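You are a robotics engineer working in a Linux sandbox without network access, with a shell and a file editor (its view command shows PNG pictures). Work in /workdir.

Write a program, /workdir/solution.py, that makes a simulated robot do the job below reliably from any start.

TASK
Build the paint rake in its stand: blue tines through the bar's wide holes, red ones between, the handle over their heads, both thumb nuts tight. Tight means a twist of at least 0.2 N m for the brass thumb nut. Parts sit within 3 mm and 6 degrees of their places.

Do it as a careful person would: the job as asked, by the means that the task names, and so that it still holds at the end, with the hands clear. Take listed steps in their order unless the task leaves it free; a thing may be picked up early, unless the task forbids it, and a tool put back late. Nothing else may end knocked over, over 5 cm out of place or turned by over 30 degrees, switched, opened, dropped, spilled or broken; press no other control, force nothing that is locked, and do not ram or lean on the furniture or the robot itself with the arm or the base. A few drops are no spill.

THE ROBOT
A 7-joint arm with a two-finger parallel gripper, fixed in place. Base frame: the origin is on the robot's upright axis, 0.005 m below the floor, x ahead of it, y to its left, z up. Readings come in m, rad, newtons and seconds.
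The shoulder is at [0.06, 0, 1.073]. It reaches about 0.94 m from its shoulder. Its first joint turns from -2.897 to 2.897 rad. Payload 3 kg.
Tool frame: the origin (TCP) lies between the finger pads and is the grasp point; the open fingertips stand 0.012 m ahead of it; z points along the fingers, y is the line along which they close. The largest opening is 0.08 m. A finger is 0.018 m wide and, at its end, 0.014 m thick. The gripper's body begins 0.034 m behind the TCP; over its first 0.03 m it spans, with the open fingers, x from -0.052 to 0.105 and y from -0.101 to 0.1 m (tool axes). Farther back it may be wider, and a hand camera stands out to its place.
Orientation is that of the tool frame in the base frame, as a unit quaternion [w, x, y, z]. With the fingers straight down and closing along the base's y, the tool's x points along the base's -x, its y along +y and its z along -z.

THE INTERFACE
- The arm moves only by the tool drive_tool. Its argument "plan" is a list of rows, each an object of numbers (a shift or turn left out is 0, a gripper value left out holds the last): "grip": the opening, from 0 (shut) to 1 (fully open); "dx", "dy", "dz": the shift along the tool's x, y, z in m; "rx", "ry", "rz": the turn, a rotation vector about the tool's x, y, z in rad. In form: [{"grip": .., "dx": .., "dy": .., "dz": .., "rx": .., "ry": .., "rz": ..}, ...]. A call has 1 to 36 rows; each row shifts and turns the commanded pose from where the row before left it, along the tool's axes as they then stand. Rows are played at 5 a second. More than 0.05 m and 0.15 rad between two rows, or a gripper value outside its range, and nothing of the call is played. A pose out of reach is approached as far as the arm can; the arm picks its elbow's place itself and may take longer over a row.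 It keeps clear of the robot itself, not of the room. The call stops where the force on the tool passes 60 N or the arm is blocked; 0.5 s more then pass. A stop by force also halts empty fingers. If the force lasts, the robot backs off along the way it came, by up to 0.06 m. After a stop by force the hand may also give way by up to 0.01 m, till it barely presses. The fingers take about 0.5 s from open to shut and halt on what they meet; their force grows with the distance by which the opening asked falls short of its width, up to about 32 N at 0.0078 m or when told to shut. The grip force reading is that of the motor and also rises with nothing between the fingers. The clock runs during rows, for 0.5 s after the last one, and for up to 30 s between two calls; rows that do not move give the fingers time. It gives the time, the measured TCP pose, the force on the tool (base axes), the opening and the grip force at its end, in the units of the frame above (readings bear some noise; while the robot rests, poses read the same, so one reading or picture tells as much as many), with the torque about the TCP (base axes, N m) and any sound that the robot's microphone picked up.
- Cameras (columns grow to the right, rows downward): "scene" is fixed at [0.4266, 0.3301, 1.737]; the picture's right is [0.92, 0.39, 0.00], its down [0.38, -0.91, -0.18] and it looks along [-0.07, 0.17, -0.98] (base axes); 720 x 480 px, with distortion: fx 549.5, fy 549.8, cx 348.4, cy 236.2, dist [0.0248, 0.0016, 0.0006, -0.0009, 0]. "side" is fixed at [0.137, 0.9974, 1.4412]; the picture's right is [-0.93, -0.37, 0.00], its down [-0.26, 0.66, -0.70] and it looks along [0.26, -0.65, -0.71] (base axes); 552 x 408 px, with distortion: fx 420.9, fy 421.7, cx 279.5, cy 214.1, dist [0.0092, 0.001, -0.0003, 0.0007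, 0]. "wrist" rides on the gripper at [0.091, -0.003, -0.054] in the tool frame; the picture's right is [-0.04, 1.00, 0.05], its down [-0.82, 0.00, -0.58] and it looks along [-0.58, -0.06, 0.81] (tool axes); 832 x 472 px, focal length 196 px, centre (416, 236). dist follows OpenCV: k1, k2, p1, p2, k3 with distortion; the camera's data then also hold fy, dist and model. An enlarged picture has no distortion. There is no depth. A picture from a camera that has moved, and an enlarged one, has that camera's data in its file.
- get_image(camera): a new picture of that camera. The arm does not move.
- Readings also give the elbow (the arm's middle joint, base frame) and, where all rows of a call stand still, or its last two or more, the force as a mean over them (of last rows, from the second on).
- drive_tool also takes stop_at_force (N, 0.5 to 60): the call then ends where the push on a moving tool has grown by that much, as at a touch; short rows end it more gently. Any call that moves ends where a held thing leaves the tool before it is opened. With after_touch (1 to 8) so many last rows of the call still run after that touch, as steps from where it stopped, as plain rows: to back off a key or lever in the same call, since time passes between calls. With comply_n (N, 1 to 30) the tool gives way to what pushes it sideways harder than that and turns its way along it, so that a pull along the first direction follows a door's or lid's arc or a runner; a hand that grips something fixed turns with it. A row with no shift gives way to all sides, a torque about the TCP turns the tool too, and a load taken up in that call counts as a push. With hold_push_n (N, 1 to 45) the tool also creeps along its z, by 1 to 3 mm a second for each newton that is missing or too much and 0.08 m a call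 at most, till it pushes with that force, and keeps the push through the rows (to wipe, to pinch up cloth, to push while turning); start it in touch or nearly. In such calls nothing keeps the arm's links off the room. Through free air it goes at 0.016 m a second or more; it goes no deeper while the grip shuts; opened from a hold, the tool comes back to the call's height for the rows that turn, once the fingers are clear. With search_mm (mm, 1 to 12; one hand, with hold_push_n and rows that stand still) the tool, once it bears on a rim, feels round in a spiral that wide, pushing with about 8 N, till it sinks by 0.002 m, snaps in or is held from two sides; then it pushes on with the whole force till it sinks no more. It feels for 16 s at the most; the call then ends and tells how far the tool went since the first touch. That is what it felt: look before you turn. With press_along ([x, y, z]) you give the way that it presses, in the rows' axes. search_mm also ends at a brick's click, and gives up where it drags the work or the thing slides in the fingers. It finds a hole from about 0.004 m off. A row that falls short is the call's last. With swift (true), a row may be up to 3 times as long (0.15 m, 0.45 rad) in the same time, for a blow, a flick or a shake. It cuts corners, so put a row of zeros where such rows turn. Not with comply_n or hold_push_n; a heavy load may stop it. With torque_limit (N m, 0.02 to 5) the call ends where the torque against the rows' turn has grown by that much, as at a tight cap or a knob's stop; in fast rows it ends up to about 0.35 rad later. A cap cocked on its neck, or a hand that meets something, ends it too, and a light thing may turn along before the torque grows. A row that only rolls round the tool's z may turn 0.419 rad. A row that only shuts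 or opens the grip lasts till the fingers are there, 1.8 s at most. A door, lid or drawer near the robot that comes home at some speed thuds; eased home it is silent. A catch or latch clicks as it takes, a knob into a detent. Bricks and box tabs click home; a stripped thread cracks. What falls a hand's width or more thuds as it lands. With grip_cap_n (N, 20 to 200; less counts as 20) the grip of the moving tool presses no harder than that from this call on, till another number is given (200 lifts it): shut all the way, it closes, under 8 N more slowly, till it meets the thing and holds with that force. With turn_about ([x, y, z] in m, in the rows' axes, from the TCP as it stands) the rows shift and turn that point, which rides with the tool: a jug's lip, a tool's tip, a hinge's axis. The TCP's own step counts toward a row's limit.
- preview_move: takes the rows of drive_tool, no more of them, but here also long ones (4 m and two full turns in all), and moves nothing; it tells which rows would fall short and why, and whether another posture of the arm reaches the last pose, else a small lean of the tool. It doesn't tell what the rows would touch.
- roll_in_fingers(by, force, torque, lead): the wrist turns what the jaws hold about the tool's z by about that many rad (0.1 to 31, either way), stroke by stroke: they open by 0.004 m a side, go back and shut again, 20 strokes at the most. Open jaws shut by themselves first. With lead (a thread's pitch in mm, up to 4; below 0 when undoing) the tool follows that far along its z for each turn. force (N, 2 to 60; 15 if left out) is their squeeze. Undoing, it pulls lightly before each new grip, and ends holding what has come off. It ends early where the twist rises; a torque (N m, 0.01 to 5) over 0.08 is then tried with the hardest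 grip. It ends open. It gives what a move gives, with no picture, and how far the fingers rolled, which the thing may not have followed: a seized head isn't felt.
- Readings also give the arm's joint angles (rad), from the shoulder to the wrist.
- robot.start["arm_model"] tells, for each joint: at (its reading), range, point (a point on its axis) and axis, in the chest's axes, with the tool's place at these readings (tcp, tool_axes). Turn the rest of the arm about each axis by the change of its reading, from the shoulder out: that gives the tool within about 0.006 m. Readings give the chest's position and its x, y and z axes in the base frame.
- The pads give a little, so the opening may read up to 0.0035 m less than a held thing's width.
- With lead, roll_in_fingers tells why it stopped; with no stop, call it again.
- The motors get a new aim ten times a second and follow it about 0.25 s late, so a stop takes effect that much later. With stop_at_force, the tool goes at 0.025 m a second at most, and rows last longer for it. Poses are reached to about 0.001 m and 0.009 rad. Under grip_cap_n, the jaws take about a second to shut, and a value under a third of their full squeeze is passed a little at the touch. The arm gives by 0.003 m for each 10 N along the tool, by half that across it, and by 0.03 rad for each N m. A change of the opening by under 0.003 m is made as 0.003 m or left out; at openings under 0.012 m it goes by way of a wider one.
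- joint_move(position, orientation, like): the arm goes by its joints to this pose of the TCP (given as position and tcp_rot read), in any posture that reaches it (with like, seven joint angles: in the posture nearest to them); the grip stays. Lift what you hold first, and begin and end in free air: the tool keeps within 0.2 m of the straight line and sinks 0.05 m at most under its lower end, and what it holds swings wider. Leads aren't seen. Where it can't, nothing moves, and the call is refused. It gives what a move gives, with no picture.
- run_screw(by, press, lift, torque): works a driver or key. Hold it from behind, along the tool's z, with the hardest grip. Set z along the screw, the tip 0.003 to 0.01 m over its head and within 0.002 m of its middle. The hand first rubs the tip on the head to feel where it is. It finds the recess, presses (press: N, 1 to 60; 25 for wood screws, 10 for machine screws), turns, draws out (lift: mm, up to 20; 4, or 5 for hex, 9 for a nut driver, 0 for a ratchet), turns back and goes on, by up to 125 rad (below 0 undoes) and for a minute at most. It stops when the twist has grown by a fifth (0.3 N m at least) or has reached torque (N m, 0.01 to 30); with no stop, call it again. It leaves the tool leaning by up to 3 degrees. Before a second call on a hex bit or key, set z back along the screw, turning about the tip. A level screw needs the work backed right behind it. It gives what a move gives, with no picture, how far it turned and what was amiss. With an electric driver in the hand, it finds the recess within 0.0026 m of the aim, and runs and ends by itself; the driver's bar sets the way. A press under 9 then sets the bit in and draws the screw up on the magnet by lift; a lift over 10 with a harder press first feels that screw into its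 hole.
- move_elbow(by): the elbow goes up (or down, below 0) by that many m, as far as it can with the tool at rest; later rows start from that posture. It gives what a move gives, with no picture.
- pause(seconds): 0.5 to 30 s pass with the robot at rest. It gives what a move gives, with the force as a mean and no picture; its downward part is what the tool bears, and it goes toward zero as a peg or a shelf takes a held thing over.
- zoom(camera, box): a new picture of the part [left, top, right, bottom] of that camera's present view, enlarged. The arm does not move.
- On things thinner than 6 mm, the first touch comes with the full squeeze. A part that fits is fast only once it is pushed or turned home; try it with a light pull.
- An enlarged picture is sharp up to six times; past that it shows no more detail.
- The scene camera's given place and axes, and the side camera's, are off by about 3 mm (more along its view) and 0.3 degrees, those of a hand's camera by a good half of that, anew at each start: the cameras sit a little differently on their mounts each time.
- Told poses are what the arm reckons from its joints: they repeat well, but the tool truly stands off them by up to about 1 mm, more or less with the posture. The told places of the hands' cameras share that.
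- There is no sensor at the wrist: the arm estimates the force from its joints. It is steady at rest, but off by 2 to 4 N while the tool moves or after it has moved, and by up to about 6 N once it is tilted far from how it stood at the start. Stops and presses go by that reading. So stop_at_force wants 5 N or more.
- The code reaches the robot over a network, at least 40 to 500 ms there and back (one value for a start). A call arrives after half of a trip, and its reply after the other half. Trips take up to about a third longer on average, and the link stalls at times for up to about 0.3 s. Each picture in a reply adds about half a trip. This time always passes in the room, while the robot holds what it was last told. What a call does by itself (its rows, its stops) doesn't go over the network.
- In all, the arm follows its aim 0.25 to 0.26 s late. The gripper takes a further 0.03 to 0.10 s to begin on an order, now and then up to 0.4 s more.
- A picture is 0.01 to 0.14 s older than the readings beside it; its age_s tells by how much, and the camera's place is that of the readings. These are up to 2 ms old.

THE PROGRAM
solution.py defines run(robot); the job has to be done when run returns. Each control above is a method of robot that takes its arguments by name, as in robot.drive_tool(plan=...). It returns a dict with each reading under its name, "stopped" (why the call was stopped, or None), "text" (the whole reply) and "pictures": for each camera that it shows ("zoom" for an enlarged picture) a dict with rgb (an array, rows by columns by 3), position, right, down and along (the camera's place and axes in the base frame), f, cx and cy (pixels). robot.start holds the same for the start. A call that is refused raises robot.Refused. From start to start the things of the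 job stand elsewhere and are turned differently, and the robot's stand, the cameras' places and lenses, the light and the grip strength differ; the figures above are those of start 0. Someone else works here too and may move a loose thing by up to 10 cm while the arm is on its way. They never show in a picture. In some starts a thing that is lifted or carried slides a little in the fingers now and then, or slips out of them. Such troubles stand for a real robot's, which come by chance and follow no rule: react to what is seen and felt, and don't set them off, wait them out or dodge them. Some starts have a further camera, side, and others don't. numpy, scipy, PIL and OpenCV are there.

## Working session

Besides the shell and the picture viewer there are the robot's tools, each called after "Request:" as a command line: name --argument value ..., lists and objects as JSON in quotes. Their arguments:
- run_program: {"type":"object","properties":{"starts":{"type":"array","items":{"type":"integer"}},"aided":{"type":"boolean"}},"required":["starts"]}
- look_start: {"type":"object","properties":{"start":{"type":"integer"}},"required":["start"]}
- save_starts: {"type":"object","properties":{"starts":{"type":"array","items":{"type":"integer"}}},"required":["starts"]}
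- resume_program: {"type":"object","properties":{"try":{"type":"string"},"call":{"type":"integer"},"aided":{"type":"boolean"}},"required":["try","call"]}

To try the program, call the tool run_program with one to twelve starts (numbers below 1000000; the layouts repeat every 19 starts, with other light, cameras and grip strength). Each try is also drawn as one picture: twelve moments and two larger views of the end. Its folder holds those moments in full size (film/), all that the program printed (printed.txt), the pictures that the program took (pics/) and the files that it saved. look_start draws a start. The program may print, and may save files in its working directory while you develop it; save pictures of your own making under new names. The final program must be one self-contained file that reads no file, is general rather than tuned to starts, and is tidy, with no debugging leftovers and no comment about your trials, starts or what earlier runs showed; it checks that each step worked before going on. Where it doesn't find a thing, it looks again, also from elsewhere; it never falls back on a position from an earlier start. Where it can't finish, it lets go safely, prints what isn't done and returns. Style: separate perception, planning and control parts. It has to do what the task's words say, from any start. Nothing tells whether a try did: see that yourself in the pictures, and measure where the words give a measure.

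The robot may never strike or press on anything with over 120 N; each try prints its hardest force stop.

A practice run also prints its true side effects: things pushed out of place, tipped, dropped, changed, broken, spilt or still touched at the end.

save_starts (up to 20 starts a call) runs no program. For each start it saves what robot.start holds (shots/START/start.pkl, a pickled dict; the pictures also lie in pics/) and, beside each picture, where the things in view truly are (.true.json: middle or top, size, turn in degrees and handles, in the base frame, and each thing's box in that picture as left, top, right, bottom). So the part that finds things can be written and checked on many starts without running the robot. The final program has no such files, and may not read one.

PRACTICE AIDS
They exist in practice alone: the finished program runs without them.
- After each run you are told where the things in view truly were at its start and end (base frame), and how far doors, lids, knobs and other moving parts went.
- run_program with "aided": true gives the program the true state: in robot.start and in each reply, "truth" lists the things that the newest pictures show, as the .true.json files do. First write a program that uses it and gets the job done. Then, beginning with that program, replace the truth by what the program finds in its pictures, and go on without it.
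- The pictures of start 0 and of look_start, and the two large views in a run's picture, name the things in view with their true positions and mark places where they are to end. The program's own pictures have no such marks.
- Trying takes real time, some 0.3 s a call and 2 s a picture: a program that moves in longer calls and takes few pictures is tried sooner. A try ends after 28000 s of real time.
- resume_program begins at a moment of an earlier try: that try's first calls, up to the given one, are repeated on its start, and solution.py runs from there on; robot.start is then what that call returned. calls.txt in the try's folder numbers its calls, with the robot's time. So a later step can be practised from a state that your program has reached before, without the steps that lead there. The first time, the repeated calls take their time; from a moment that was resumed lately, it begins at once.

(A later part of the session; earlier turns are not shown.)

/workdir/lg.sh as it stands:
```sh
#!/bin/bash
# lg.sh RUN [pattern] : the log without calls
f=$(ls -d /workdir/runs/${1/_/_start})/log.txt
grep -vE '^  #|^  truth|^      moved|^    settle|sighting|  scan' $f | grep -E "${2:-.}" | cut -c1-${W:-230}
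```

Request:
run_program --starts '[7,10,11,12]' --aided true

```text
start 7: the program ran to its end; ended at 676 s after 402 calls; force stops 0; side effects: none; picture: runs/019_start7/film.png
truly, at the start (base frame, m): grey rake stand middle [0.483, 0.457, 0.83], turned -41.0 degrees; rake bar middle [0.44, 0.333, 0.822], turned -50.0 degrees; broad blue tine middle [0.292, 0.595, 0.832], turned -162.0 degrees; fine red tine middle [0.272, 0.632, 0.832], turned -160.0 degrees; fine red tine middle [0.312, 0.558, 0.832], turned -96.0 degrees; fine red tine middle [0.332, 0.617, 0.832], turned 64.0 degrees; fine red tine middle [0.352, 0.58, 0.832], turned 41.0 degrees; broad blue tine middle [0.312, 0.654, 0.832], turned -64.0 degrees; rake handle middle [0.668, 0.153, 0.818], turned -45.0 degrees; brass thumb nut middle [0.688, 0.382, 0.804], turned -98.0 degrees; brass thumb nut middle [0.669, 0.26, 0.804], turned -107.0 degrees; tine block middle [0.312, 0.606, 0.823], turned -62.0 degrees
truly, at the end (base frame, m): grey rake stand middle [0.483, 0.457, 0.83], turned -41.0 degrees; rake bar middle [0.483, 0.457, 0.88], turned -42.0 degrees; broad blue tine middle [0.429, 0.506, 0.853], turned 168.0 degrees; fine red tine middle [0.494, 0.448, 0.852], turned 179.0 degrees; fine red tine middle [0.45, 0.486, 0.853], turned -97.0 degrees; fine red tine middle [0.516, 0.428, 0.852], turned 54.0 degrees; fine red tine middle [0.472, 0.467, 0.853], turned 20.0 degrees; broad blue tine middle [0.538, 0.409, 0.852], turned -5.0 degrees; rake handle middle [0.483, 0.457, 0.903], turned -41.0 degrees; brass thumb nut middle [0.405, 0.526, 0.898], turned -25.0 degrees; brass thumb nut middle [0.561, 0.388, 0.898], turned -157.0 degrees; rubber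 dabber middle [0.543, 0.603, 0.84], turned -55.0 degrees; tine block middle [0.312, 0.606, 0.823], turned -62.0 degrees; teaspoon middle [0.459, 0.708, 0.808], turned -51.0 degrees; plastic paint spreader middle [0.617, 0.663, 0.805], turned -53.0 degrees; fork middle [0.504, 0.714, 0.811], turned -55.0 degrees
The nuts held twists of 0.65 and 0.39 N m.
The rake is built and both nuts are tight.

start 10: the program ran to its end; ended at 621 s after 400 calls; force stops 0; side effects: none; picture: runs/019_start10/film.png
truly, at the start (base frame, m): grey rake stand middle [0.417, 0.479, 0.913], turned -38.0 degrees; rake bar middle [0.374, 0.354, 0.904], turned -30.0 degrees; broad blue tine middle [0.146, 0.556, 0.915], turned -172.0 degrees; fine red tine middle [0.102, 0.556, 0.915], turned 48.0 degrees; fine red tine middle [0.19, 0.556, 0.915], turned -104.0 degrees; fine red tine middle [0.146, 0.604, 0.915], turned 140.0 degrees; fine red tine middle [0.19, 0.604, 0.915], turned 114.0 degrees; broad blue tine middle [0.102, 0.604, 0.915], turned 4.0 degrees; rake handle middle [0.639, 0.229, 0.9], turned -31.0 degrees; brass thumb nut middle [0.577, 0.402, 0.886], turned -42.0 degrees; brass thumb nut middle [0.651, 0.385, 0.886], turned 38.0 degrees; tine block middle [0.146, 0.58, 0.905], turned 0.0 degrees; rubber dabber middle [0.408, 0.68, 0.926], turned -46.0 degrees; teaspoon middle [0.298, 0.779, 0.89], turned -42.0 degrees; white-tipped stir stick middle [0.671, 0.518, 0.947], turned -147.0 degrees
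truly, at the end (base frame, m): grey rake stand middle [0.417, 0.479, 0.913], turned -38.0 degrees; rake bar middle [0.417, 0.479, 0.964], turned -38.0 degrees; broad blue tine middle [0.357, 0.526, 0.935], turned -145.0 degrees; fine red tine middle [0.382, 0.507, 0.935], turned 58.0 degrees; fine red tine middle [0.405, 0.488, 0.935], turned -94.0 degrees; fine red tine middle [0.429, 0.469, 0.935], turned 131.0 degrees; fine red tine middle [0.454, 0.45, 0.935], turned 120.0 degrees; broad blue tine middle [0.478, 0.431, 0.935], turned 0.0 degrees; rake handle middle [0.417, 0.479, 0.987], turned -38.0 degrees; brass thumb nut middle [0.504, 0.41, 0.982], turned 66.0 degrees; brass thumb nut middle [0.331, 0.547, 0.982], turned -1.0 degrees; rubber dabber middle [0.408, 0.68, 0.926], turned -46.0 degrees; white-tipped stir stick middle [0.671, 0.518, 0.947], turned -147.0 degrees; white paint cup middle [0.687, 0.528, 0.927], turned 13.0 degrees; plastic paint spreader middle [0.472, 0.752, 0.887], turned -44.0 degrees; fork middle [0.345, 0.792, 0.893], turned -46.0 degrees
the handle: the part is no longer where it was
The nuts held twists of 0.54 and 0.65 N m.
The rake is built and both nuts are tight.

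start 11: the program ran to its end; ended at 666 s after 404 calls; force stops 0; side effects: none; picture: runs/019_start11/film.png
truly, at the start (base frame, m): grey rake stand middle [0.547, 0.35, 0.83], turned -42.0 degrees; rake bar middle [0.393, 0.306, 0.822], turned -62.0 degrees; broad blue tine middle [0.304, 0.49, 0.831], turned 0.0 degrees; fine red tine middle [0.283, 0.524, 0.831], turned -3.0 degrees; fine red tine middle [0.325, 0.457, 0.831], turned 19.0 degrees; fine red tine middle [0.341, 0.513, 0.831], turned 23.0 degrees; fine red tine middle [0.361, 0.48, 0.831], turned 1.0 degrees; broad blue tine middle [0.32, 0.547, 0.831], turned -8.0 degrees; rake handle middle [0.593, 0.081, 0.818], turned -44.0 degrees; brass thumb nut middle [0.497, 0.248, 0.806], turned -47.0 degrees; brass thumb nut middle [0.624, 0.151, 0.806], turned -79.0 degrees; tine block middle [0.322, 0.502, 0.823], turned -58.0 degrees; white-tipped stir stick middle [0.758, 0.299, 0.86], turned 149.0 degrees; rubber dabber middle [0.539, 0.526, 0.842], turned -97.0 degrees
truly, at the end (base frame, m): grey rake stand middle [0.547, 0.35, 0.83], turned -42.0 degrees; rake bar middle [0.547, 0.35, 0.874], turned -43.0 degrees; broad blue tine middle [0.496, 0.398, 0.849], turned -20.0 degrees; fine red tine middle [0.557, 0.341, 0.849], turned -40.0 degrees; fine red tine middle [0.517, 0.379, 0.849], turned -20.0 degrees; fine red tine middle [0.578, 0.322, 0.849], turned 23.0 degrees; fine red tine middle [0.538, 0.36, 0.849], turned 11.0 degrees; broad blue tine middle [0.599, 0.304, 0.849], turned -2.0 degrees; rake handle middle [0.548, 0.35, 0.894], turned -43.0 degrees; brass thumb nut middle [0.62, 0.283, 0.889], turned 101.0 degrees; brass thumb nut middle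 [0.475, 0.417, 0.89], turned 119.0 degrees; tall clear cup middle [0.753, 0.395, 0.857], turned -113.0 degrees; rubber dabber middle [0.539, 0.526, 0.842], turned -97.0 degrees; white-tipped stir stick middle [0.758, 0.299, 0.86], turned 149.0 degrees; plastic paint spreader middle [0.616, 0.522, 0.807], turned -95.0 degrees; white paint cup middle [0.771, 0.29, 0.842], turned -51.0 degrees
The nuts held twists of 0.68 and 0.52 N m.
The rake is built and both nuts are tight.

start 12: the program ran to its end; ended at 891 s after 538 calls; force stops 0; side effects: none; picture: runs/019_start12/film.png
truly, at the start (base frame, m): grey rake stand middle [0.499, 0.602, 0.817], turned -39.0 degrees; rake bar middle [0.484, 0.467, 0.809], turned -27.0 degrees; broad blue tine middle [0.277, 0.674, 0.819], turned -31.0 degrees; fine red tine middle [0.258, 0.705, 0.819], turned -27.0 degrees; fine red tine middle [0.296, 0.643, 0.819], turned 165.0 degrees; fine red tine middle [0.311, 0.695, 0.819], turned -171.0 degrees; fine red tine middle [0.33, 0.664, 0.819], turned -67.0 degrees; broad blue tine middle [0.292, 0.726, 0.819], turned 43.0 degrees; rake handle middle [0.729, 0.354, 0.805], turned -52.0 degrees; brass thumb nut middle [0.712, 0.529, 0.791], turned 7.0 degrees; brass thumb nut middle [0.789, 0.477, 0.791], turned -46.0 degrees
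truly, at the end (base frame, m): grey rake stand middle [0.499, 0.602, 0.817], turned -39.0 degrees; rake bar middle [0.5, 0.602, 0.866], turned -39.0 degrees; broad blue tine middle [0.451, 0.642, 0.839], turned 17.0 degrees; fine red tine middle [0.51, 0.594, 0.839], turned -38.0 degrees; fine red tine middle [0.471, 0.626, 0.839], turned -140.0 degrees; fine red tine middle [0.53, 0.578, 0.839], turned 128.0 degrees; fine red tine middle [0.49, 0.61, 0.839], turned -77.0 degrees; broad blue tine middle [0.55, 0.562, 0.839], turned 89.0 degrees; rake handle middle [0.5, 0.602, 0.888], turned -39.0 degrees; brass thumb nut middle [0.57, 0.545, 0.883], turned 152.0 degrees; brass thumb nut middle [0.429, 0.659, 0.883], turned 142.0 degrees; rubber dabber middle [0.503, 0.812, 0.824], turned -34.0 degrees; white-tipped stir stick middle [0.756, 0.71, 0.844], turned 131.0 degrees; tine block middle [0.294, 0.684, 0.81], turned -59.0 degrees; white paint cup middle [0.767, 0.698, 0.827], turned -68.0 degrees; teaspoon middle [0.398, 0.873, 0.796], turned -30.0 degrees
the second nut: the part is no longer where it was
The nuts held twists of 0.46 and 0.58 N m.
The rake is built and both nuts are tight.
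```

```bash
cd /workdir; for s in 7 10 11 12; do echo == $s; W=150 ./lg.sh 019_$s '^  down|tightened|off centre|END|TROUBLE'; done; W=200 ./lg.sh 019_7 'wind'|tail -8;  W=170 ./lg.sh 019_10 | awk '/STEP the handle/,/STEP the first nut/' | head -12
```

```text
== 7
  down [ 0.19  0.04 -0.3 ] True
  down [ 0.22  0.26 -0.64] True
tightened -100 [ 0.   -0.1   0.07  0.53] <nut [560.93 388.33 889.88] yaw 138.89 tilt 0.0 sup 0.96>
tightened 100 [0.   0.48] <nut [404.01 526.55 891.05] yaw 138.89 tilt 0.0 sup 0.92>
tightened -100 [0.   0.65] <nut [561.11 387.6  890.43] yaw 138.89 tilt 0.0 sup 0.96>
tightened 100 [0.   0.39] <nut [404.8  526.   891.18] yaw 138.89 tilt 0.0 sup 0.95>
off centre [-0.48  0.47 -0.  ]
END real 662.68 pics 72
== 10
  down [ 0.35  0.01 -0.33] True
TROUBLE the handle the part is no longer where it was
  down [ 0.48 -0.01 -0.21] True
tightened -100 [0.   0.11 0.11 0.41] <nut [503.39 409.89 974.1 ] yaw 141.99 tilt 0.0 sup 0.93>
tightened 100 [0.   0.55] <nut [330.92 546.23 974.89] yaw 141.99 tilt 0.0 sup 0.96>
tightened -100 [0.   0.54] <nut [503.68 409.87 974.16] yaw 141.99 tilt 0.0 sup 0.96>
tightened 100 [0.   0.65] <nut [331.49 546.32 974.72] yaw 141.99 tilt 0.0 sup 0.94>
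off centre [-0.58  0.61 -0.  ]
END real 627.17 pics 73
== 11
  down [ 0.1   0.08 -0.09] True
  down [ 0.61  0.27 -0.13] True
tightened -100 [ 0.   -0.01  0.1   0.42] <nut [619.49 284.22 882.32] yaw 137.72 tilt 0.0 sup 0.96>
tightened 100 [0.   0.47] <nut [474.56 417.16 883.1 ] yaw 137.72 tilt 0.0 sup 0.97>
tightened -100 [0.   0.68] <nut [619.8  283.33 882.51] yaw 137.72 tilt 0.0 sup 0.96>
tightened 100 [0.   0.52] <nut [474.89 416.92 882.68] yaw 137.72 tilt 0.0 sup 0.98>
off centre [-0.2   0.26 -0.  ]
END real 638.63 pics 72
== 12
  down [-0.03 -0.01 -0.15] True
  down [0.62 0.2  1.63] True
TROUBLE the second nut the part is no longer where it was
tightened -100 [ 0.   -0.05  0.12  0.37] <nut [570.02 545.4  876.07] yaw 141.12 tilt 0.0 sup 0.93>
tightened 100 [0.   0.42] <nut [429.22 659.02 876.46] yaw 141.12 tilt 0.0 sup 0.95>
tightened -100 [0.   0.46] <nut [570.09 544.75 875.85] yaw 141.12 tilt 0.0 sup 0.96>
tightened 100 [0.   0.58] <nut [429.4  658.51 876.16] yaw 141.12 tilt 0.0 sup 0.96>
off centre [-0.33  0.41 -0.  ]
END real 832.02 pics 88
    wind 0.14 [ 0.07  0.02  0.02 -0.15 -0.15 -0.04 -0.04 -0.02 -0.13 -0.1  -0.08  0.07 -0.02  0.06  0.04] -0.10
    wind 0.12 [0.14 0.27 0.17 0.05 0.1  0.2  0.12 0.04 0.12 0.04 0.08 0.12 0.12 0.1  0.18] 0.07
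    wind 0.08 [0.1  0.09 0.04 0.01 0.16 0.24 0.37 0.33 0.34 0.73] 0.53
    wind 0.11 [0.19 0.12 0.21 0.1  0.28 0.17 0.25 0.41 0.71] 0.48
    wind 0.08 [0.48 0.85] 0.65
    wind -0.06 [0.45] 0.39
STEP the handle at call 152 real 189 cpu 9
inspect handle [pic 40 rec 48] <handle [639.07 228.62 877.84] yaw 148.89 tilt 0.0 sup 0.96>
      option <[651.95 220.9  908.15] [173.41 -48.27   0.  ]> 35.78 stretch 545.45 room 79.59 cost 5.75
  last look [pic 41 rec 49] <handle [639.58 228.01 877.67] yaw 148.87 tilt 0.0 sup 0.03> [ 0.47 -0.64  0.  ]
TROUBLE the handle the part is no longer where it was
AGAIN the handle at call 160 real 198 cpu 9
  candidates handle [pic 42 rec 50] <handle [686.71 261.22 877.84] yaw 149.37 tilt 0.0 sup 0.97>
inspect handle [pic 42 rec 51] <handle [686.71 261.22 877.84] yaw 149.37 tilt 0.0 sup 0.97>
      option <[699.67 253.63 908.16] [173.61 -47.55   0.  ]> 35.78 stretch 601.60 room 90.99 cost 5.71
  last look [pic 43 rec 52] <handle [686.74 261.45 877.62] yaw 149.33 tilt 0.0 sup 0.97> [-0.03  0.18 -0.07]
  track stand [pic 44 rec 53] <stand [417.16 478.98 877.59] yaw 141.93 tilt 0.0 sup 0.64>
  track bar [pic 44 rec 54] <bar [418.03 479.06 937.58] yaw 141.92 tilt 0.0 sup 0.94> [-0.06  0.09  0.18]
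```

View /workdir/runs/019_start12/film.png

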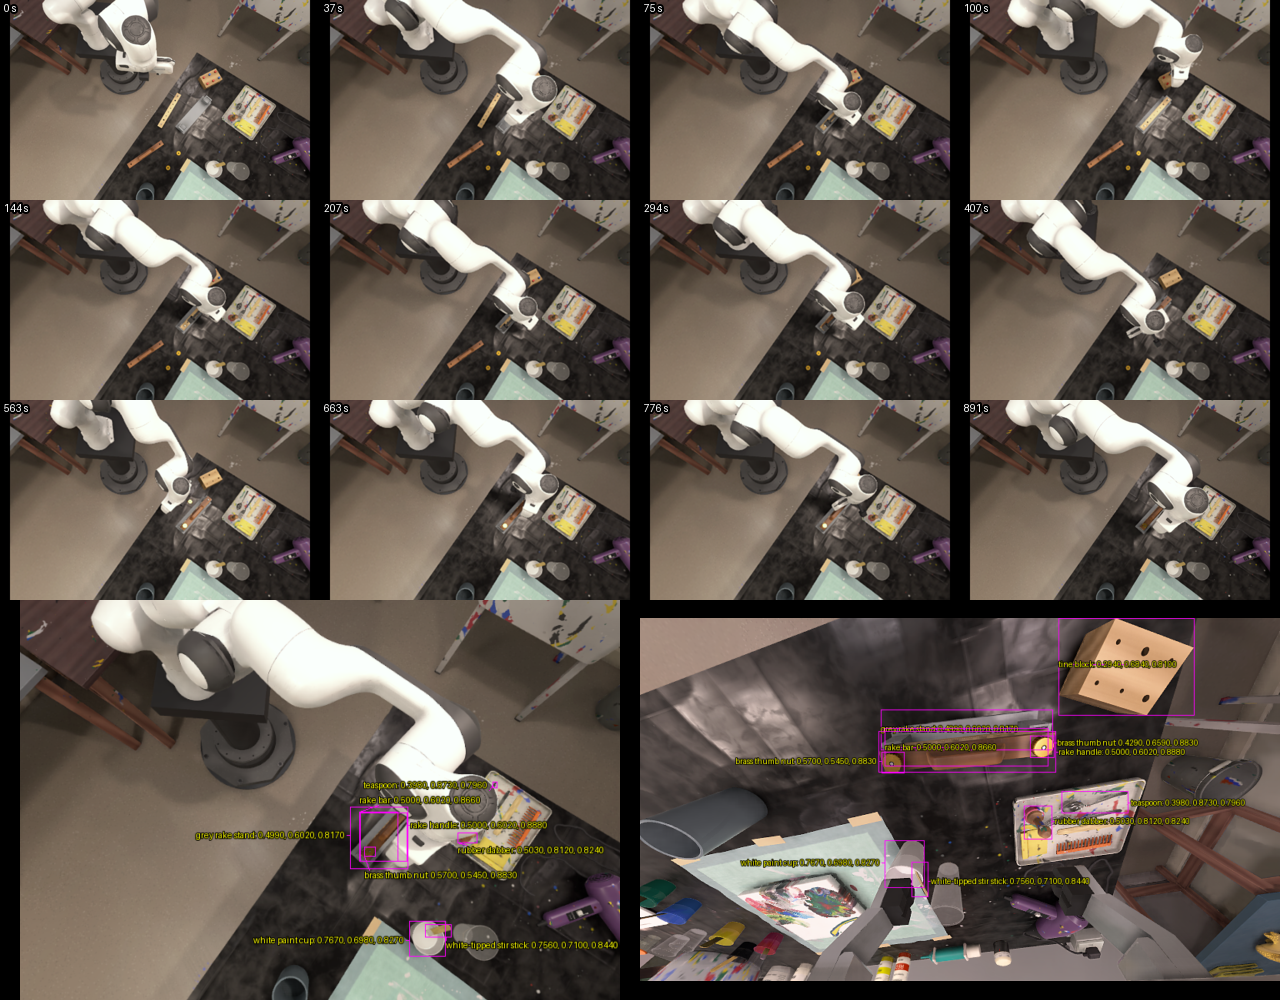

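Request:
run_program --starts '[13,14,16,17,18,19,20,22]' --aided true

```text
start 13: the program ran to its end; ended at 644 s after 388 calls; force stops 0; side effects: none; picture: runs/020_start13/film.png
truly, at the start (base frame, m): grey rake stand middle [0.345, 0.649, 0.716], turned -45.0 degrees; rake bar middle [0.278, 0.558, 0.709], turned -27.0 degrees; broad blue tine middle [0.123, 0.717, 0.717], turned -37.0 degrees; fine red tine middle [0.097, 0.742, 0.717], turned 85.0 degrees; fine red tine middle [0.148, 0.691, 0.717], turned -116.0 degrees; fine red tine middle [0.151, 0.745, 0.717], turned -32.0 degrees; fine red tine middle [0.176, 0.72, 0.717], turned 80.0 degrees; broad blue tine middle [0.125, 0.771, 0.717], turned -173.0 degrees; rake handle middle [0.498, 0.458, 0.705], turned -31.0 degrees; brass thumb nut middle [0.533, 0.601, 0.695], turned -49.0 degrees; brass thumb nut middle [0.481, 0.554, 0.695], turned -84.0 degrees
truly, at the end (base frame, m): grey rake stand middle [0.345, 0.649, 0.716], turned -45.0 degrees; rake bar middle [0.347, 0.649, 0.755], turned -45.0 degrees; broad blue tine middle [0.302, 0.694, 0.733], turned -37.0 degrees; fine red tine middle [0.338, 0.658, 0.733], turned 15.0 degrees; fine red tine middle [0.321, 0.676, 0.733], turned -117.0 degrees; fine red tine middle [0.355, 0.64, 0.733], turned -32.0 degrees; fine red tine middle [0.175, 0.718, 0.717], turned 80.0 degrees; broad blue tine middle [0.124, 0.769, 0.717], turned -169.0 degrees; rake handle middle [0.498, 0.458, 0.705], turned -31.0 degrees; brass thumb nut middle [0.533, 0.601, 0.695], turned -49.0 degrees; brass thumb nut middle [0.481, 0.554, 0.695], turned -84.0 degrees; teaspoon middle [0.252, 0.919, 0.698], turned -29.0 degrees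; rubber dabber middle [0.355, 0.861, 0.728], turned -33.0 degrees; fork middle [0.286, 0.938, 0.701], turned -33.0 degrees; tool tray middle [0.313, 0.945, 0.696], turned -33.0 degrees; clean stir stick middle [0.284, 0.977, 0.693], turned -32.0 degrees
finding the parts: the bar was lost from sight
tine 5 (red): something is in the hand's way
tine 5 (red): the red tine was not found
tine 5 (red): the part could not be grasped where it lay and has been drawn aside
tine 5 (red): the part could not be grasped where it lay and has been drawn aside
tine 5 (red): the red tine was not found
tine 5 (red): the part is no longer where it was
Not done: tine 5 (red), tine 6 (blue), the handle, the first nut, the second nut, tightening the nuts, the last check

start 14: the program ran to its end; ended at 857 s after 441 calls; force stops 0; side effects: none; picture: runs/020_start14/film.png
truly, at the start (base frame, m): grey rake stand middle [0.701, 0.316, 0.951], turned -68.0 degrees; rake bar middle [0.581, 0.252, 0.942], turned -55.0 degrees; broad blue tine middle [0.55, 0.512, 0.953], turned -175.0 degrees; fine red tine middle [0.517, 0.538, 0.953], turned 109.0 degrees; fine red tine middle [0.582, 0.485, 0.953], turned 106.0 degrees; fine red tine middle [0.578, 0.547, 0.953], turned -74.0 degrees; fine red tine middle [0.611, 0.521, 0.953], turned 66.0 degrees; broad blue tine middle [0.546, 0.573, 0.953], turned 105.0 degrees; rake handle middle [0.82, 0.001, 0.937], turned -38.0 degrees; brass thumb nut middle [0.847, 0.187, 0.921], turned -44.0 degrees; brass thumb nut middle [0.891, 0.118, 0.921], turned -75.0 degrees; tine block middle [0.564, 0.529, 0.943], turned -39.0 degrees
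truly, at the end (base frame, m): grey rake stand middle [0.7, 0.317, 0.951], turned -68.0 degrees; rake bar middle [0.7, 0.317, 1.007], turned -68.0 degrees; broad blue tine middle [0.673, 0.385, 0.976], turned -165.0 degrees; fine red tine middle [0.683, 0.358, 0.976], turned 139.0 degrees; fine red tine middle [0.694, 0.331, 0.976], turned 164.0 degrees; fine red tine middle [0.705, 0.304, 0.976], turned -75.0 degrees; fine red tine middle [0.716, 0.277, 0.976], turned 84.0 degrees; broad blue tine middle [0.727, 0.25, 0.976], turned 101.0 degrees; rake handle middle [0.7, 0.318, 1.033], turned 112.0 degrees; brass thumb nut middle [0.661, 0.413, 1.027], turned 28.0 degrees; brass thumb nut middle [0.739, 0.221, 1.026], turned -47.0 degrees; white-tipped stir stick middle [0.921, 0.353, 0.99], turned 166.0 degrees; rubber dabber middle [0.805, 0.485, 0.96], turned -49.0 degrees; white paint cup middle [0.94, 0.348, 0.967], turned -34.0 degrees; teaspoon middle [0.709, 0.583, 0.926], turned -45.0 degrees; tine block middle [0.563, 0.529, 0.943], turned -39.0 degrees
the second nut: a move was cut short (stopped in row 8: the held thing left the tool; the commanded pose is now the measured one)
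The nuts held twists of 0.77 and 0.49 N m.
The rake is built and both nuts are tight.

start 16: the program ran to its end; ended at 706 s after 496 calls; force stops 0; side effects: none; picture: runs/020_start16/film.png
truly, at the start (base frame, m): grey rake stand middle [0.594, 0.247, 0.817], turned -66.0 degrees; rake bar middle [0.485, 0.236, 0.809], turned -63.0 degrees; broad blue tine middle [0.458, 0.507, 0.819], turned -70.0 degrees; fine red tine middle [0.432, 0.538, 0.819], turned 46.0 degrees; fine red tine middle [0.485, 0.475, 0.819], turned 20.0 degrees; fine red tine middle [0.493, 0.536, 0.819], turned -177.0 degrees; fine red tine middle [0.52, 0.504, 0.819], turned -43.0 degrees; broad blue tine middle [0.466, 0.567, 0.819], turned 139.0 degrees; rake handle middle [0.648, 0.008, 0.805], turned -55.0 degrees; brass thumb nut middle [0.74, 0.114, 0.792], turned -24.0 degrees; brass thumb nut middle [0.712, 0.212, 0.792], turned -66.0 degrees
truly, at the end (base frame, m): grey rake stand middle [0.592, 0.324, 0.817], turned -65.0 degrees; rake bar middle [0.593, 0.324, 0.864], turned -66.0 degrees; broad blue tine middle [0.564, 0.389, 0.838], turned -52.0 degrees; fine red tine middle [0.587, 0.337, 0.838], turned 85.0 degrees; fine red tine middle [0.575, 0.363, 0.838], turned -51.0 degrees; fine red tine middle [0.611, 0.284, 0.838], turned 163.0 degrees; fine red tine middle [0.599, 0.311, 0.838], turned -62.0 degrees; broad blue tine middle [0.622, 0.258, 0.838], turned 138.0 degrees; rake handle middle [0.592, 0.323, 0.886], turned -66.0 degrees; brass thumb nut middle [0.55, 0.418, 0.881], turned -81.0 degrees; brass thumb nut middle [0.635, 0.23, 0.881], turned -27.0 degrees; rubber dabber middle [0.716, 0.478, 0.829], turned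 -42.0 degrees; white-tipped stir stick middle [0.833, 0.349, 0.852], turned 97.0 degrees; white paint cup middle [0.835, 0.332, 0.832], turned -103.0 degrees; teaspoon middle [0.612, 0.562, 0.796], turned -38.0 degrees; tine block middle [0.476, 0.521, 0.81], turned -50.0 degrees
the bar in the stand: the part does not go down on its seat
The nuts held twists of 0.54 and 0.50 N m.
The rake is built and both nuts are tight.

start 17: the program ran to its end; ended at 1090 s after 767 calls; force stops 0; side effects: none; picture: runs/020_start17/film.png
truly, at the start (base frame, m): grey rake stand middle [0.572, 0.514, 0.829], turned -36.0 degrees; rake bar middle [0.39, 0.499, 0.821], turned -43.0 degrees; broad blue tine middle [0.344, 0.657, 0.831], turned 156.0 degrees; fine red tine middle [0.319, 0.69, 0.831], turned -171.0 degrees; fine red tine middle [0.368, 0.623, 0.831], turned -139.0 degrees; fine red tine middle [0.381, 0.684, 0.831], turned 129.0 degrees; fine red tine middle [0.405, 0.65, 0.831], turned -137.0 degrees; broad blue tine middle [0.356, 0.717, 0.831], turned -30.0 degrees; rake handle middle [0.69, 0.227, 0.817], turned -30.0 degrees; brass thumb nut middle [0.733, 0.382, 0.803], turned 108.0 degrees; brass thumb nut middle [0.685, 0.354, 0.803], turned -67.0 degrees; tine block middle [0.362, 0.67, 0.822], turned -54.0 degrees; rubber dabber middle [0.573, 0.662, 0.836], turned -49.0 degrees; teaspoon middle [0.477, 0.758, 0.807], turned -45.0 degrees; white-tipped stir stick middle [0.719, 0.559, 0.865], turned 157.0 degrees
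truly, at the end (base frame, m): grey rake stand middle [0.571, 0.512, 0.829], turned -37.0 degrees; rake bar middle [0.57, 0.513, 0.877], turned -37.0 degrees; broad blue tine middle [0.512, 0.557, 0.85], turned 132.0 degrees; fine red tine middle [0.581, 0.504, 0.85], turned 148.0 degrees; fine red tine middle [0.535, 0.539, 0.85], turned 179.0 degrees; fine red tine middle [0.605, 0.486, 0.85], turned 129.0 degrees; fine red tine middle [0.558, 0.521, 0.85], turned -108.0 degrees; broad blue tine middle [0.628, 0.47, 0.85], turned -33.0 degrees; rake handle middle [0.572, 0.512, 0.904], turned -37.0 degrees; brass thumb nut middle [0.416, 0.476, 0.803], turned 96.0 degrees; brass thumb nut middle [0.653, 0.45, 0.893], turned -134.0 degrees; tine block middle [0.362, 0.67, 0.822], turned -55.0 degrees; rubber dabber middle [0.573, 0.662, 0.836], turned -49.0 degrees; white-tipped stir stick middle [0.719, 0.559, 0.865], turned 157.0 degrees; teaspoon middle [0.477, 0.758, 0.807], turned -45.0 degrees; white paint cup middle [0.736, 0.552, 0.844], turned -43.0 degrees
the second nut: the nut does not go over its stud
the second nut: the nut does not go over its stud
the second nut: the nut does not go over its stud
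the second nut: the nut does not go over its stud
the second nut: the nut does not go over its stud
the second nut: the nut does not go over its stud
Not done: the second nut, tightening the nuts, the last check

start 18: the program ran to its end; ended at 733 s after 566 calls; force stops 0; side effects: none; picture: runs/020_start18/film.png
truly, at the start (base frame, m): grey rake stand middle [0.365, 0.473, 0.798], turned -36.0 degrees; rake bar middle [0.318, 0.381, 0.79], turned -46.0 degrees; broad blue tine middle [0.243, 0.619, 0.8], turned -85.0 degrees; fine red tine middle [0.218, 0.645, 0.8], turned -34.0 degrees; fine red tine middle [0.267, 0.594, 0.8], turned 19.0 degrees; fine red tine middle [0.271, 0.646, 0.8], turned 16.0 degrees; fine red tine middle [0.295, 0.621, 0.8], turned -158.0 degrees; broad blue tine middle [0.246, 0.672, 0.8], turned -100.0 degrees; rake handle middle [0.508, 0.209, 0.785], turned -49.0 degrees; brass thumb nut middle [0.512, 0.318, 0.772], turned -101.0 degrees; brass thumb nut middle [0.538, 0.403, 0.772], turned -49.0 degrees
truly, at the end (base frame, m): grey rake stand middle [0.366, 0.472, 0.798], turned -36.0 degrees; rake bar middle [0.366, 0.472, 0.847], turned -36.0 degrees; broad blue tine middle [0.316, 0.508, 0.82], turned -112.0 degrees; fine red tine middle [0.356, 0.479, 0.82], turned -92.0 degrees; fine red tine middle [0.336, 0.494, 0.82], turned 100.0 degrees; fine red tine middle [0.396, 0.45, 0.82], turned 17.0 degrees; fine red tine middle [0.376, 0.465, 0.82], turned -159.0 degrees; broad blue tine middle [0.416, 0.436, 0.82], turned -98.0 degrees; rake handle middle [0.366, 0.472, 0.869], turned -36.0 degrees; brass thumb nut middle [0.295, 0.523, 0.864], turned -26.0 degrees; brass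 thumb nut middle [0.438, 0.42, 0.864], turned 15.0 degrees; white-tipped stir stick middle [0.587, 0.516, 0.832], turned 161.0 degrees; rubber dabber middle [0.451, 0.643, 0.803], turned -48.0 degrees; tine block middle [0.257, 0.633, 0.791], turned -46.0 degrees; white paint cup middle [0.604, 0.51, 0.812], turned -39.0 degrees; teaspoon middle [0.363, 0.728, 0.775], turned -44.0 degrees
The nuts held twists of 0.27 and 0.30 N m.
The rake is built and both nuts are tight.

start 19: the program ran to its end; ended at 900 s after 602 calls; force stops 0; side effects: none; picture: runs/020_start19/film.png
truly, at the start (base frame, m): grey rake stand middle [0.459, 0.591, 0.756], turned -28.0 degrees; rake bar middle [0.61, 0.335, 0.748], turned 145.0 degrees; broad blue tine middle [0.248, 0.681, 0.757], turned -91.0 degrees; fine red tine middle [0.224, 0.708, 0.757], turned 120.0 degrees; fine red tine middle [0.272, 0.655, 0.757], turned -164.0 degrees; fine red tine middle [0.277, 0.708, 0.757], turned 4.0 degrees; fine red tine middle [0.301, 0.682, 0.757], turned 27.0 degrees; broad blue tine middle [0.253, 0.735, 0.757], turned 152.0 degrees; rake handle middle [0.342, 0.478, 0.745], turned -34.0 degrees; brass thumb nut middle [0.67, 0.47, 0.733], turned -23.0 degrees; brass thumb nut middle [0.619, 0.545, 0.733], turned 6.0 degrees; tine block middle [0.263, 0.695, 0.749], turned -47.0 degrees
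truly, at the end (base frame, m): grey rake stand middle [0.598, 0.607, 0.756], turned -140.0 degrees; rake bar middle [0.598, 0.607, 0.799], turned 40.0 degrees; broad blue tine middle [0.646, 0.647, 0.775], turned 142.0 degrees; fine red tine middle [0.589, 0.599, 0.775], turned -37.0 degrees; fine red tine middle [0.627, 0.631, 0.775], turned 28.0 degrees; fine red tine middle [0.568, 0.582, 0.775], turned -79.0 degrees; fine red tine middle [0.607, 0.615, 0.775], turned -57.0 degrees; broad blue tine middle [0.549, 0.567, 0.775], turned 41.0 degrees; rake handle middle [0.597, 0.606, 0.819], turned -140.0 degrees; brass thumb nut middle [0.667, 0.665, 0.815], turned -73.0 degrees; brass thumb nut middle [0.529, 0.549, 0.814], turned -27.0 degrees; white-tipped stir stick middle [0.698, 0.625, 0.791], turned -176.0 degrees; white paint cup middle [0.715, 0.626, 0.772], turned -16.0 degrees; tall clear cup middle [0.652, 0.756, 0.775], turned -77.0 degrees; rubber dabber middle [0.53, 0.797, 0.764], turned 4.0 degrees; teaspoon middle [0.404, 0.779, 0.736], turned 8.0 degrees
finding the parts: the views of the bar disagree
tightening the nuts: a nut is not on its stud
tightening the nuts: a nut is not on its stud
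tightening the nuts: a nut is not on its stud
tightening the nuts: a nut is not on its stud
tightening the nuts: a nut is not on its stud
tightening the nuts: something is in the hand's way
Not done: tightening the nuts, the last check

start 20: the program ran to its end; ended at 604 s after 435 calls; force stops 0; side effects: none; picture: runs/020_start20/film.png
truly, at the start (base frame, m): grey rake stand middle [0.571, 0.33, 0.855], turned -63.0 degrees; rake bar middle [0.452, 0.329, 0.847], turned -58.0 degrees; broad blue tine middle [0.395, 0.508, 0.857], turned -4.0 degrees; fine red tine middle [0.371, 0.54, 0.857], turned -50.0 degrees; fine red tine middle [0.42, 0.477, 0.857], turned -81.0 degrees; fine red tine middle [0.43, 0.535, 0.857], turned -133.0 degrees; fine red tine middle [0.455, 0.504, 0.857], turned 88.0 degrees; broad blue tine middle [0.405, 0.567, 0.857], turned 116.0 degrees; rake handle middle [0.608, 0.064, 0.843], turned -62.0 degrees; brass thumb nut middle [0.73, 0.175, 0.831], turned -38.0 degrees; brass thumb nut middle [0.66, 0.08, 0.831], turned -85.0 degrees; tine block middle [0.413, 0.522, 0.848], turned -52.0 degrees; rubber dabber middle [0.671, 0.503, 0.87], turned -64.0 degrees; white-tipped stir stick middle [0.841, 0.332, 0.889], turned 82.0 degrees; white paint cup middle [0.838, 0.315, 0.87], turned -118.0 degrees
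truly, at the end (base frame, m): grey rake stand middle [0.571, 0.331, 0.855], turned -63.0 degrees; rake bar middle [0.571, 0.331, 0.9], turned -63.0 degrees; broad blue tine middle [0.539, 0.393, 0.875], turned 20.0 degrees; fine red tine middle [0.564, 0.343, 0.875], turned -3.0 degrees; fine red tine middle [0.552, 0.368, 0.875], turned -147.0 degrees; fine red tine middle [0.59, 0.293, 0.875], turned -135.0 degrees; fine red tine middle [0.577, 0.318, 0.875], turned 98.0 degrees; broad blue tine middle [0.602, 0.268, 0.875], turned 117.0 degrees; rake handle middle [0.571, 0.331, 0.921], turned 117.0 degrees; brass thumb nut middle [0.616, 0.241, 0.916], turned -115.0 degrees; brass thumb nut middle [0.526, 0.42, 0.916], turned 175.0 degrees; rubber dabber middle [0.671, 0.503, 0.87], turned -64.0 degrees; white-tipped stir stick middle [0.841, 0.332, 0.889], turned 82.0 degrees; white paint cup middle [0.838, 0.315, 0.87], turned -118.0 degrees; tine block middle [0.412, 0.522, 0.848], turned -52.0 degrees; plastic paint spreader middle [0.745, 0.546, 0.833], turned -62.0 degrees
The nuts held twists of 0.42 and 0.57 N m.
The rake is built and both nuts are tight.

start 22: the program ran to its end; ended at 761 s after 421 calls; force stops 0; side effects: none; picture: runs/020_start22/film.png
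truly, at the start (base frame, m): grey rake stand middle [0.464, 0.527, 0.826], turned -31.0 degrees; rake bar middle [0.346, 0.417, 0.818], turned -44.0 degrees; broad blue tine middle [0.232, 0.655, 0.828], turned -36.0 degrees; fine red tine middle [0.202, 0.687, 0.828], turned -45.0 degrees; fine red tine middle [0.262, 0.623, 0.828], turned 105.0 degrees; fine red tine middle [0.267, 0.688, 0.828], turned -20.0 degrees; fine red tine middle [0.297, 0.656, 0.828], turned -6.0 degrees; broad blue tine middle [0.237, 0.72, 0.828], turned 168.0 degrees; rake handle middle [0.639, 0.188, 0.814], turned -35.0 degrees; brass thumb nut middle [0.642, 0.331, 0.8], turned -102.0 degrees; brass thumb nut middle [0.672, 0.262, 0.8], turned 69.0 degrees; tine block middle [0.25, 0.672, 0.819], turned -47.0 degrees
truly, at the end (base frame, m): grey rake stand middle [0.464, 0.527, 0.826], turned -31.0 degrees; rake bar middle [0.464, 0.527, 0.876], turned -32.0 degrees; broad blue tine middle [0.399, 0.567, 0.848], turned -55.0 degrees; fine red tine middle [0.478, 0.518, 0.848], turned -86.0 degrees; fine red tine middle [0.425, 0.55, 0.848], turned 66.0 degrees; fine red tine middle [0.503, 0.503, 0.848], turned -20.0 degrees; fine red tine middle [0.452, 0.534, 0.848], turned -18.0 degrees; broad blue tine middle [0.529, 0.487, 0.848], turned 179.0 degrees; rake handle middle [0.465, 0.527, 0.899], turned -31.0 degrees; brass thumb nut middle [0.371, 0.584, 0.894], turned 42.0 degrees; brass thumb nut middle [0.558, 0.469, 0.894], turned 75.0 degrees; white-tipped stir stick middle [0.652, 0.556, 0.866], turned 157.0 degrees; rubber dabber middle [0.462, 0.694, 0.832], turned -65.0 degrees; white paint cup middle [0.67, 0.549, 0.845], turned -43.0 degrees; plastic paint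 spreader middle [0.548, 0.74, 0.8], turned -63.0 degrees; tall clear cup middle [0.695, 0.699, 0.85], turned -25.0 degrees
the handle: the part is no longer where it was
The nuts held twists of 0.37 and 0.36 N m.
The rake is built and both nuts are tight.
```

```bash
cd /workdir && W=190 ./lg.sh 020_13 | awk '/STEP finding/,/STEP the bar/' | head -12; grep sighting runs/020_start13/log.txt | cut -c1-120;  W=190 ./lg.sh 020_13 | awk '/STEP tine 4/,/END/' | head -32
```

```text
STEP finding the parts at call 2 real 1 cpu 0
bar [pic 2 rec 0] <bar [276.86 557.66 681.31] yaw 152.43 tilt 0.0 sup 0.00>
TROUBLE finding the parts the bar was lost from sight
AGAIN finding the parts at call 21 real 18 cpu 3
bar [pic 12 rec 5] <bar [276.39 556.34 687.76] yaw 152.52 tilt 0.0 sup 0.00>
calibrated [-0.02  1.24  1.27] [ 0.2  -1.15 -3.96] <bar [277.75 557.59 688.83] yaw 152.58 tilt 0.0 sup 0.87> [90.49 90.49 85.23]
survey [pic 10 rec 13] <stand [345.58 654.32 688.83] yaw 134.50 tilt 0.0 sup 0.75> <handle [499.13 462.4  688.83] yaw 149.39 tilt 0.0 sup 0.93> <block [136.14 737.06 688.83] yaw 135.55 tilt 
inspect stand [pic 20 rec 14] <stand [345.12 648.89 688.83] yaw 134.55 tilt 0.0 sup 0.73>
clutter 2049 1687
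STEP the bar in the stand at call 48 real 49 cpu 9
  sighting [pic 3 rec 1] <bar [280.35 557.72 681.28] yaw 152.43 tilt 0.3 sup 0.93>
  sighting [pic 5 rec 2] <bar [274.82 559.71 681.24] yaw 152.42 tilt 0.1 sup 0.98>
  sighting [pic 8 rec 3] <bar [275.5  559.2  681.32] yaw 152.33 tilt 0.6 sup 0.87>
  sighting [pic 9 rec 4] <bar [275.2  556.28 681.28] yaw 152.44 tilt 0.4 sup 0.99>
  sighting [pic 13 rec 6] <bar [276.81 558.2  688.03] yaw 152.45 tilt 0.6 sup 0.91>
  sighting [pic 14 rec 7] <bar [275.98 557.34 688.05] yaw 152.38 tilt 0.1 sup 0.97>
  sighting [pic 15 rec 8] <bar [276.32 556.78 688.02] yaw 152.42 tilt 0.0 sup 0.98>
  sighting [pic 16 rec 9] <bar [276.74 556.4  688.02] yaw 152.40 tilt 0.1 sup 0.98>
  sighting [pic 17 rec 10] <bar [276.62 556.12 688.07] yaw 152.43 tilt 0.2 sup 0.97>
  sighting [pic 18 rec 11] <bar [278.17 556.81 688.16] yaw 152.36 tilt 0.5 sup 0.90>
  sighting [pic 19 rec 12] <bar [279.12 557.52 688.13] yaw 152.46 tilt 0.3 sup 0.98>
STEP tine 4 (red) at call 127 real 133 cpu 11
      option <[150.22 745.31 744.  ] [166.04 -69.49   0.  ]> 24 stretch 673.89 room 22.78 cost 0.00
  last look [pic 41 rec 39] <head [149.77 744.93 730.97] yaw 135.18 tilt 0.0 sup 0.98> [-0.45 -0.39 -0.03]
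  in hand [pic 42 rec 40] <red [354.41 638.68 797.45] yaw 134.42 tilt 0.2 sup 0.87> [-0.   -0.   12.73] [ 0.06  0.64 12.95] [0.21 0.19 0.  ]
  track bar [pic 42 rec 41] <bar [346.02 648.89 735.39] yaw 134.58 tilt 0.0 sup 0.99> [ 0.31 -0.3  -0.09]
  tine down [-0.29 -0.56 -0.58]
  head [pic 43 rec 42] <head [354.34 639.82 747.17] yaw 134.58 tilt 0.0 sup 0.96> [ 0.41  0.48 -0.19]
STEP tine 5 (red) at call 144 real 152 cpu 11
inspect block [pic 44 rec 43] <block [135.39 729.62 688.39] yaw 135.66 tilt 0.0 sup 0.95>
stock [pic 45 rec 44] <block [135.38 729.62 688.3 ] yaw 135.66 tilt 0.0 sup 0.95> [None, None, None, None, 'blue', None]
  candidates red [pic 46 rec 45] <red [284.41 883.81 741.01] yaw 123.82 tilt 56.8 sup 0.50> <red [-105.66  801.42  724.13] yaw 149.97 tilt 82.6 sup 0.47>
  candidates red [pic 47 rec 46] <red [216.83 912.54 762.25] yaw 106.20 tilt 53.9 sup 0.50>
inspect red [pic 47 rec 47] <red [216.83 912.54 762.25] yaw 106.20 tilt 53.9 sup 0.50>
  two views [pic 47 rec 48] <red [216.75 920.92 756.03] yaw 112.20 tilt 54.2 sup 0.58> 44.85
  two views [pic 48 rec 49] <red [216.75 920.92 756.03] yaw 112.20 tilt 54.2 sup 0.58>
      option <[227.53 912.13 767.09] [-122.92  -79.83  -51.97]> 50.89 stretch 752.85 room 46.99 cost 7697.06
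      option <[245.92 882.54 780.23] [-128.75  -57.32  -70.34]> 80 stretch 725.99 room 48.68 cost 2227.73
TROUBLE tine 5 (red) something is in the hand's way
AGAIN tine 5 (red) at call 160 real 167 cpu 13
  track stand [pic 49 rec 50] <stand [345.24 648.92 688.26] yaw 134.54 tilt 0.0 sup 0.77>
  track bar [pic 49 rec 51] <bar [346.15 648.82 734.94] yaw 134.57 tilt 0.0 sup 0.99> [-0.15 -0.05 -0.45]
  head [pic 49 rec 52] <head [372.86 621.94 747.29] yaw 134.57 tilt 0.0 sup 0.13> [ 0.13 -0.18  0.49]
  head [pic 49 rec 53] <head [373.7  621.88 753.54] yaw 134.57 tilt 0.0 sup 0.22> [-0.57 -0.79  7.82]
  head [pic 49 rec 54] <head [373.19 621.72 754.75] yaw 134.57 tilt 0.0 sup 0.23> [-0.3  -0.27  9.24]
  head [pic 49 rec 55] <head [372.7  621.49 756.07] yaw 134.57 tilt 0.0 sup 0.23> [-0.1   0.3  10.79]
  head [pic 49 rec 56] <head [372.23 621.27 757.29] yaw 134.57 tilt 0.0 sup 0.21> [ 0.09  0.84 12.22]
  head [pic 49 rec 57] <head [372.46 621.36 763.09] yaw 134.57 tilt 0.0 sup 0.14> [-0.02  0.59 19.03]
  head [pic 49 rec 58] <head [372.77 621.77 767.01] yaw 134.57 tilt 0.0 sup 0.13> [ 0.06  0.03 23.62]
  head [pic 49 rec 59] <head [372.75 621.84 771.21] yaw 134.57 tilt 0.0 sup 0.14> [ 0.13 -0.02 28.56]
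  head [pic 49 rec 60] <head [373.19 621.9  775.45] yaw 134.57 tilt 0.0 sup 0.18> [-0.16 -0.41 33.53]
  head [pic 49 rec 61] <head [372.58 621.73 777.03] yaw 134.57 tilt 0.0 sup 0.18> [ 0.17  0.21 35.39]
inspect block [pic 50 rec 62] <block [135.41 729.57 688.3 ] yaw 135.65 tilt 0.0 sup 0.98>
```

```bash
cd /workdir && W=190 ./lg.sh 020_17 | awk '/STEP the handle/,/END/' | grep -v stroke | head -42
```

```text
STEP the handle at call 152 real 182 cpu 9
inspect handle [pic 40 rec 48] <handle [690.5  226.78 795.56] yaw 150.18 tilt 0.0 sup 0.96>
      option <[703.54 219.33 824.92] [173.94 -46.31   0.  ]> 34.69 stretch 593.31 room 72.16 cost 5.96
  last look [pic 41 rec 49] <handle [690.3  227.01 795.35] yaw 150.13 tilt 0.0 sup 0.99> [-0.23  0.22 -0.09]
  track stand [pic 42 rec 50] <stand [571.82 513.79 795.22] yaw 143.63 tilt 0.0 sup 0.69>
  track bar [pic 42 rec 51] <bar [572.22 512.58 851.78] yaw 143.66 tilt 0.0 sup 0.96> [-1.03  0.15 -0.21]
  in hand [pic 43 rec 52] <handle [573.15 511.51 921.85] yaw 143.79 tilt 0.2 sup 0.95> [-15.21  -0.    29.52] [-14.55   0.04  29.57] [-0.12  0.03  0.01]
  down [ 0.76  0.67 -0.31] True
  in hand [pic 44 rec 53] <handle [572.59 513.52 878.39] yaw 143.78 tilt 0.1 sup 0.87> [-14.55   0.04  29.57] [-14.77   0.01  29.37] [-0.18  0.17 -0.01]
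  track stand [pic 45 rec 54] <stand [571.79 513.95 795.38] yaw 143.61 tilt 0.0 sup 0.66>
  track bar [pic 45 rec 55] <bar [572.43 512.86 851.76] yaw 143.75 tilt 0.0 sup 0.96> [-0.   -0.34 -0.02]
handle seated [pic 45 rec 56] <handle [573.19 513.38 878.02] yaw 143.83 tilt 0.3 sup 0.96> [-0.31 -0.87 -0.51]
STEP the first nut at call 174 real 211 cpu 10
inspect nut [pic 46 rec 57] <nut [685.76 354.5  795.56] yaw 4.87 tilt 0.0 sup 0.97>
      option <[685.46 354.31 809.11] [  95.05 -152.86   -0.  ]> 40.59 stretch 633.40 room 21.31 cost 0.35
  last look [pic 47 rec 58] <nut [685.11 354.18 796.04] yaw 4.86 tilt 0.0 sup 0.99> [-0.35 -0.13 -0.06]
  in hand [pic 48 rec 59] <nut [655.43 451.14 922.91] yaw 19.49 tilt 0.1 sup 0.97> [-0.    0.   13.16] [-0.04 -0.11 13.29] [ 0.06  0.15 -0.  ]
  in hand [pic 49 rec 60] <nut [656.07 451.57 922.72] yaw 88.16 tilt 0.3 sup 0.96> [-0.04 -0.11 13.29] [-0.08 -0.12 13.32] [0.05 0.17 0.  ]
  stud [pic 48 rec 61] <stud [655.76 451.59 851.72] yaw 143.75 tilt 0.0 sup 0.96> [-0.42  0.15 -0.04]
  stud [pic 49 rec 62] <stud [655.76 451.59 851.72] yaw 143.75 tilt 0.0 sup 0.96>
  nut down [-0.14 -0.07 -8.87]
  nut on stud [pic 50 rec 63] <nut [655.48 451.65 892.18] yaw 0.00 tilt 0.0 sup 0.92> gap 5.41 [-0.12 -0.04 12.13]
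  nut on stud [pic 51 rec 64] <nut [655.59 451.3  889.32] yaw 0.00 tilt 0.0 sup 0.96> gap 2.55 [-0.05 -0.3  14.53]
  nut on stud [pic 52 rec 65] <nut [652.51 450.57 888.92] yaw 0.00 tilt 0.0 sup 0.76> gap 2.15 [ 2.05 -3.36 13.15]
  nut on stud [pic 53 rec 66] <nut [652.94 450.65 886.36] yaw 0.00 tilt 0.0 sup 0.97> gap -0.41 [-0.23  0.33 16.1 ]
STEP the second nut at call 246 real 367 cpu 12
inspect nut [pic 54 rec 67] <nut [733.39 381.83 795.56] yaw 96.70 tilt 0.0 sup 0.86>
      option <[732.74 381.43 809.92] [ 141.6  -111.13    0.  ]> 40.59 stretch 687.63 room 25.92 cost 1.75
  last look [pic 55 rec 68] <nut [733.72 380.52 796.72] yaw 96.69 tilt 0.0 sup 0.94> [ 0.98 -0.9  -0.21]
  in hand [pic 56 rec 69] <nut [488.74 574.98 923.48] yaw 19.29 tilt 0.4 sup 0.95> [ 0.   -0.   13.28] [-0.19 -0.14 13.54] [-0.05  0.5  -0.  ]
  in hand [pic 57 rec 70] <nut [488.73 574.97 923.14] yaw 88.11 tilt 0.4 sup 0.96> [-0.19 -0.14 13.54] [-0.34 -0.19 13.66] [ 0.09  0.53 -0.  ]
  stud [pic 56 rec 71] <stud [487.14 575.09 851.87] yaw 143.75 tilt 0.0 sup 0.59> [-1.11  0.68  0.11]
  stud [pic 57 rec 72] <stud [487.14 575.09 851.87] yaw 143.75 tilt 0.0 sup 0.59>
  nut down [ 0.05 -0.13 -3.25]
  in hand [pic 58 rec 73] <nut [486.53 576.07 907.61] yaw 88.11 tilt 0.2 sup 0.95> [-0.34 -0.19 13.66] [-0.48 -0.19 13.72] [ 0.1   0.46 -0.  ]
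  nut down [-0.05  0.19 -3.62]
  in hand [pic 59 rec 74] <nut [488.4  574.81 908.53] yaw 88.60 tilt 0.4 sup 0.95> [-0.48 -0.19 13.72] [-0.6  -0.17 13.79] [ 0.08  0.4  -0.  ]
  nut down [ 0.44 -0.6  -3.38]
  in hand [pic 60 rec 75] <nut [485.3  575.38 908.31] yaw 88.42 tilt 0.1 sup 0.96> [-0.6  -0.17 13.79] [-0.71 -0.15 13.85] [ 0.08  0.33 -0.  ]
  nut down [ 0.17 -0.16 -3.74]
  in hand [pic 61 rec 76] <nut [487.38 576.37 908.48] yaw 88.06 tilt 0.5 sup 0.96> [-0.71 -0.15 13.85] [-0.81 -0.14 13.89] [ 0.07  0.27 -0.  ]
  nut down [ 0.17  0.43 -3.78]
```

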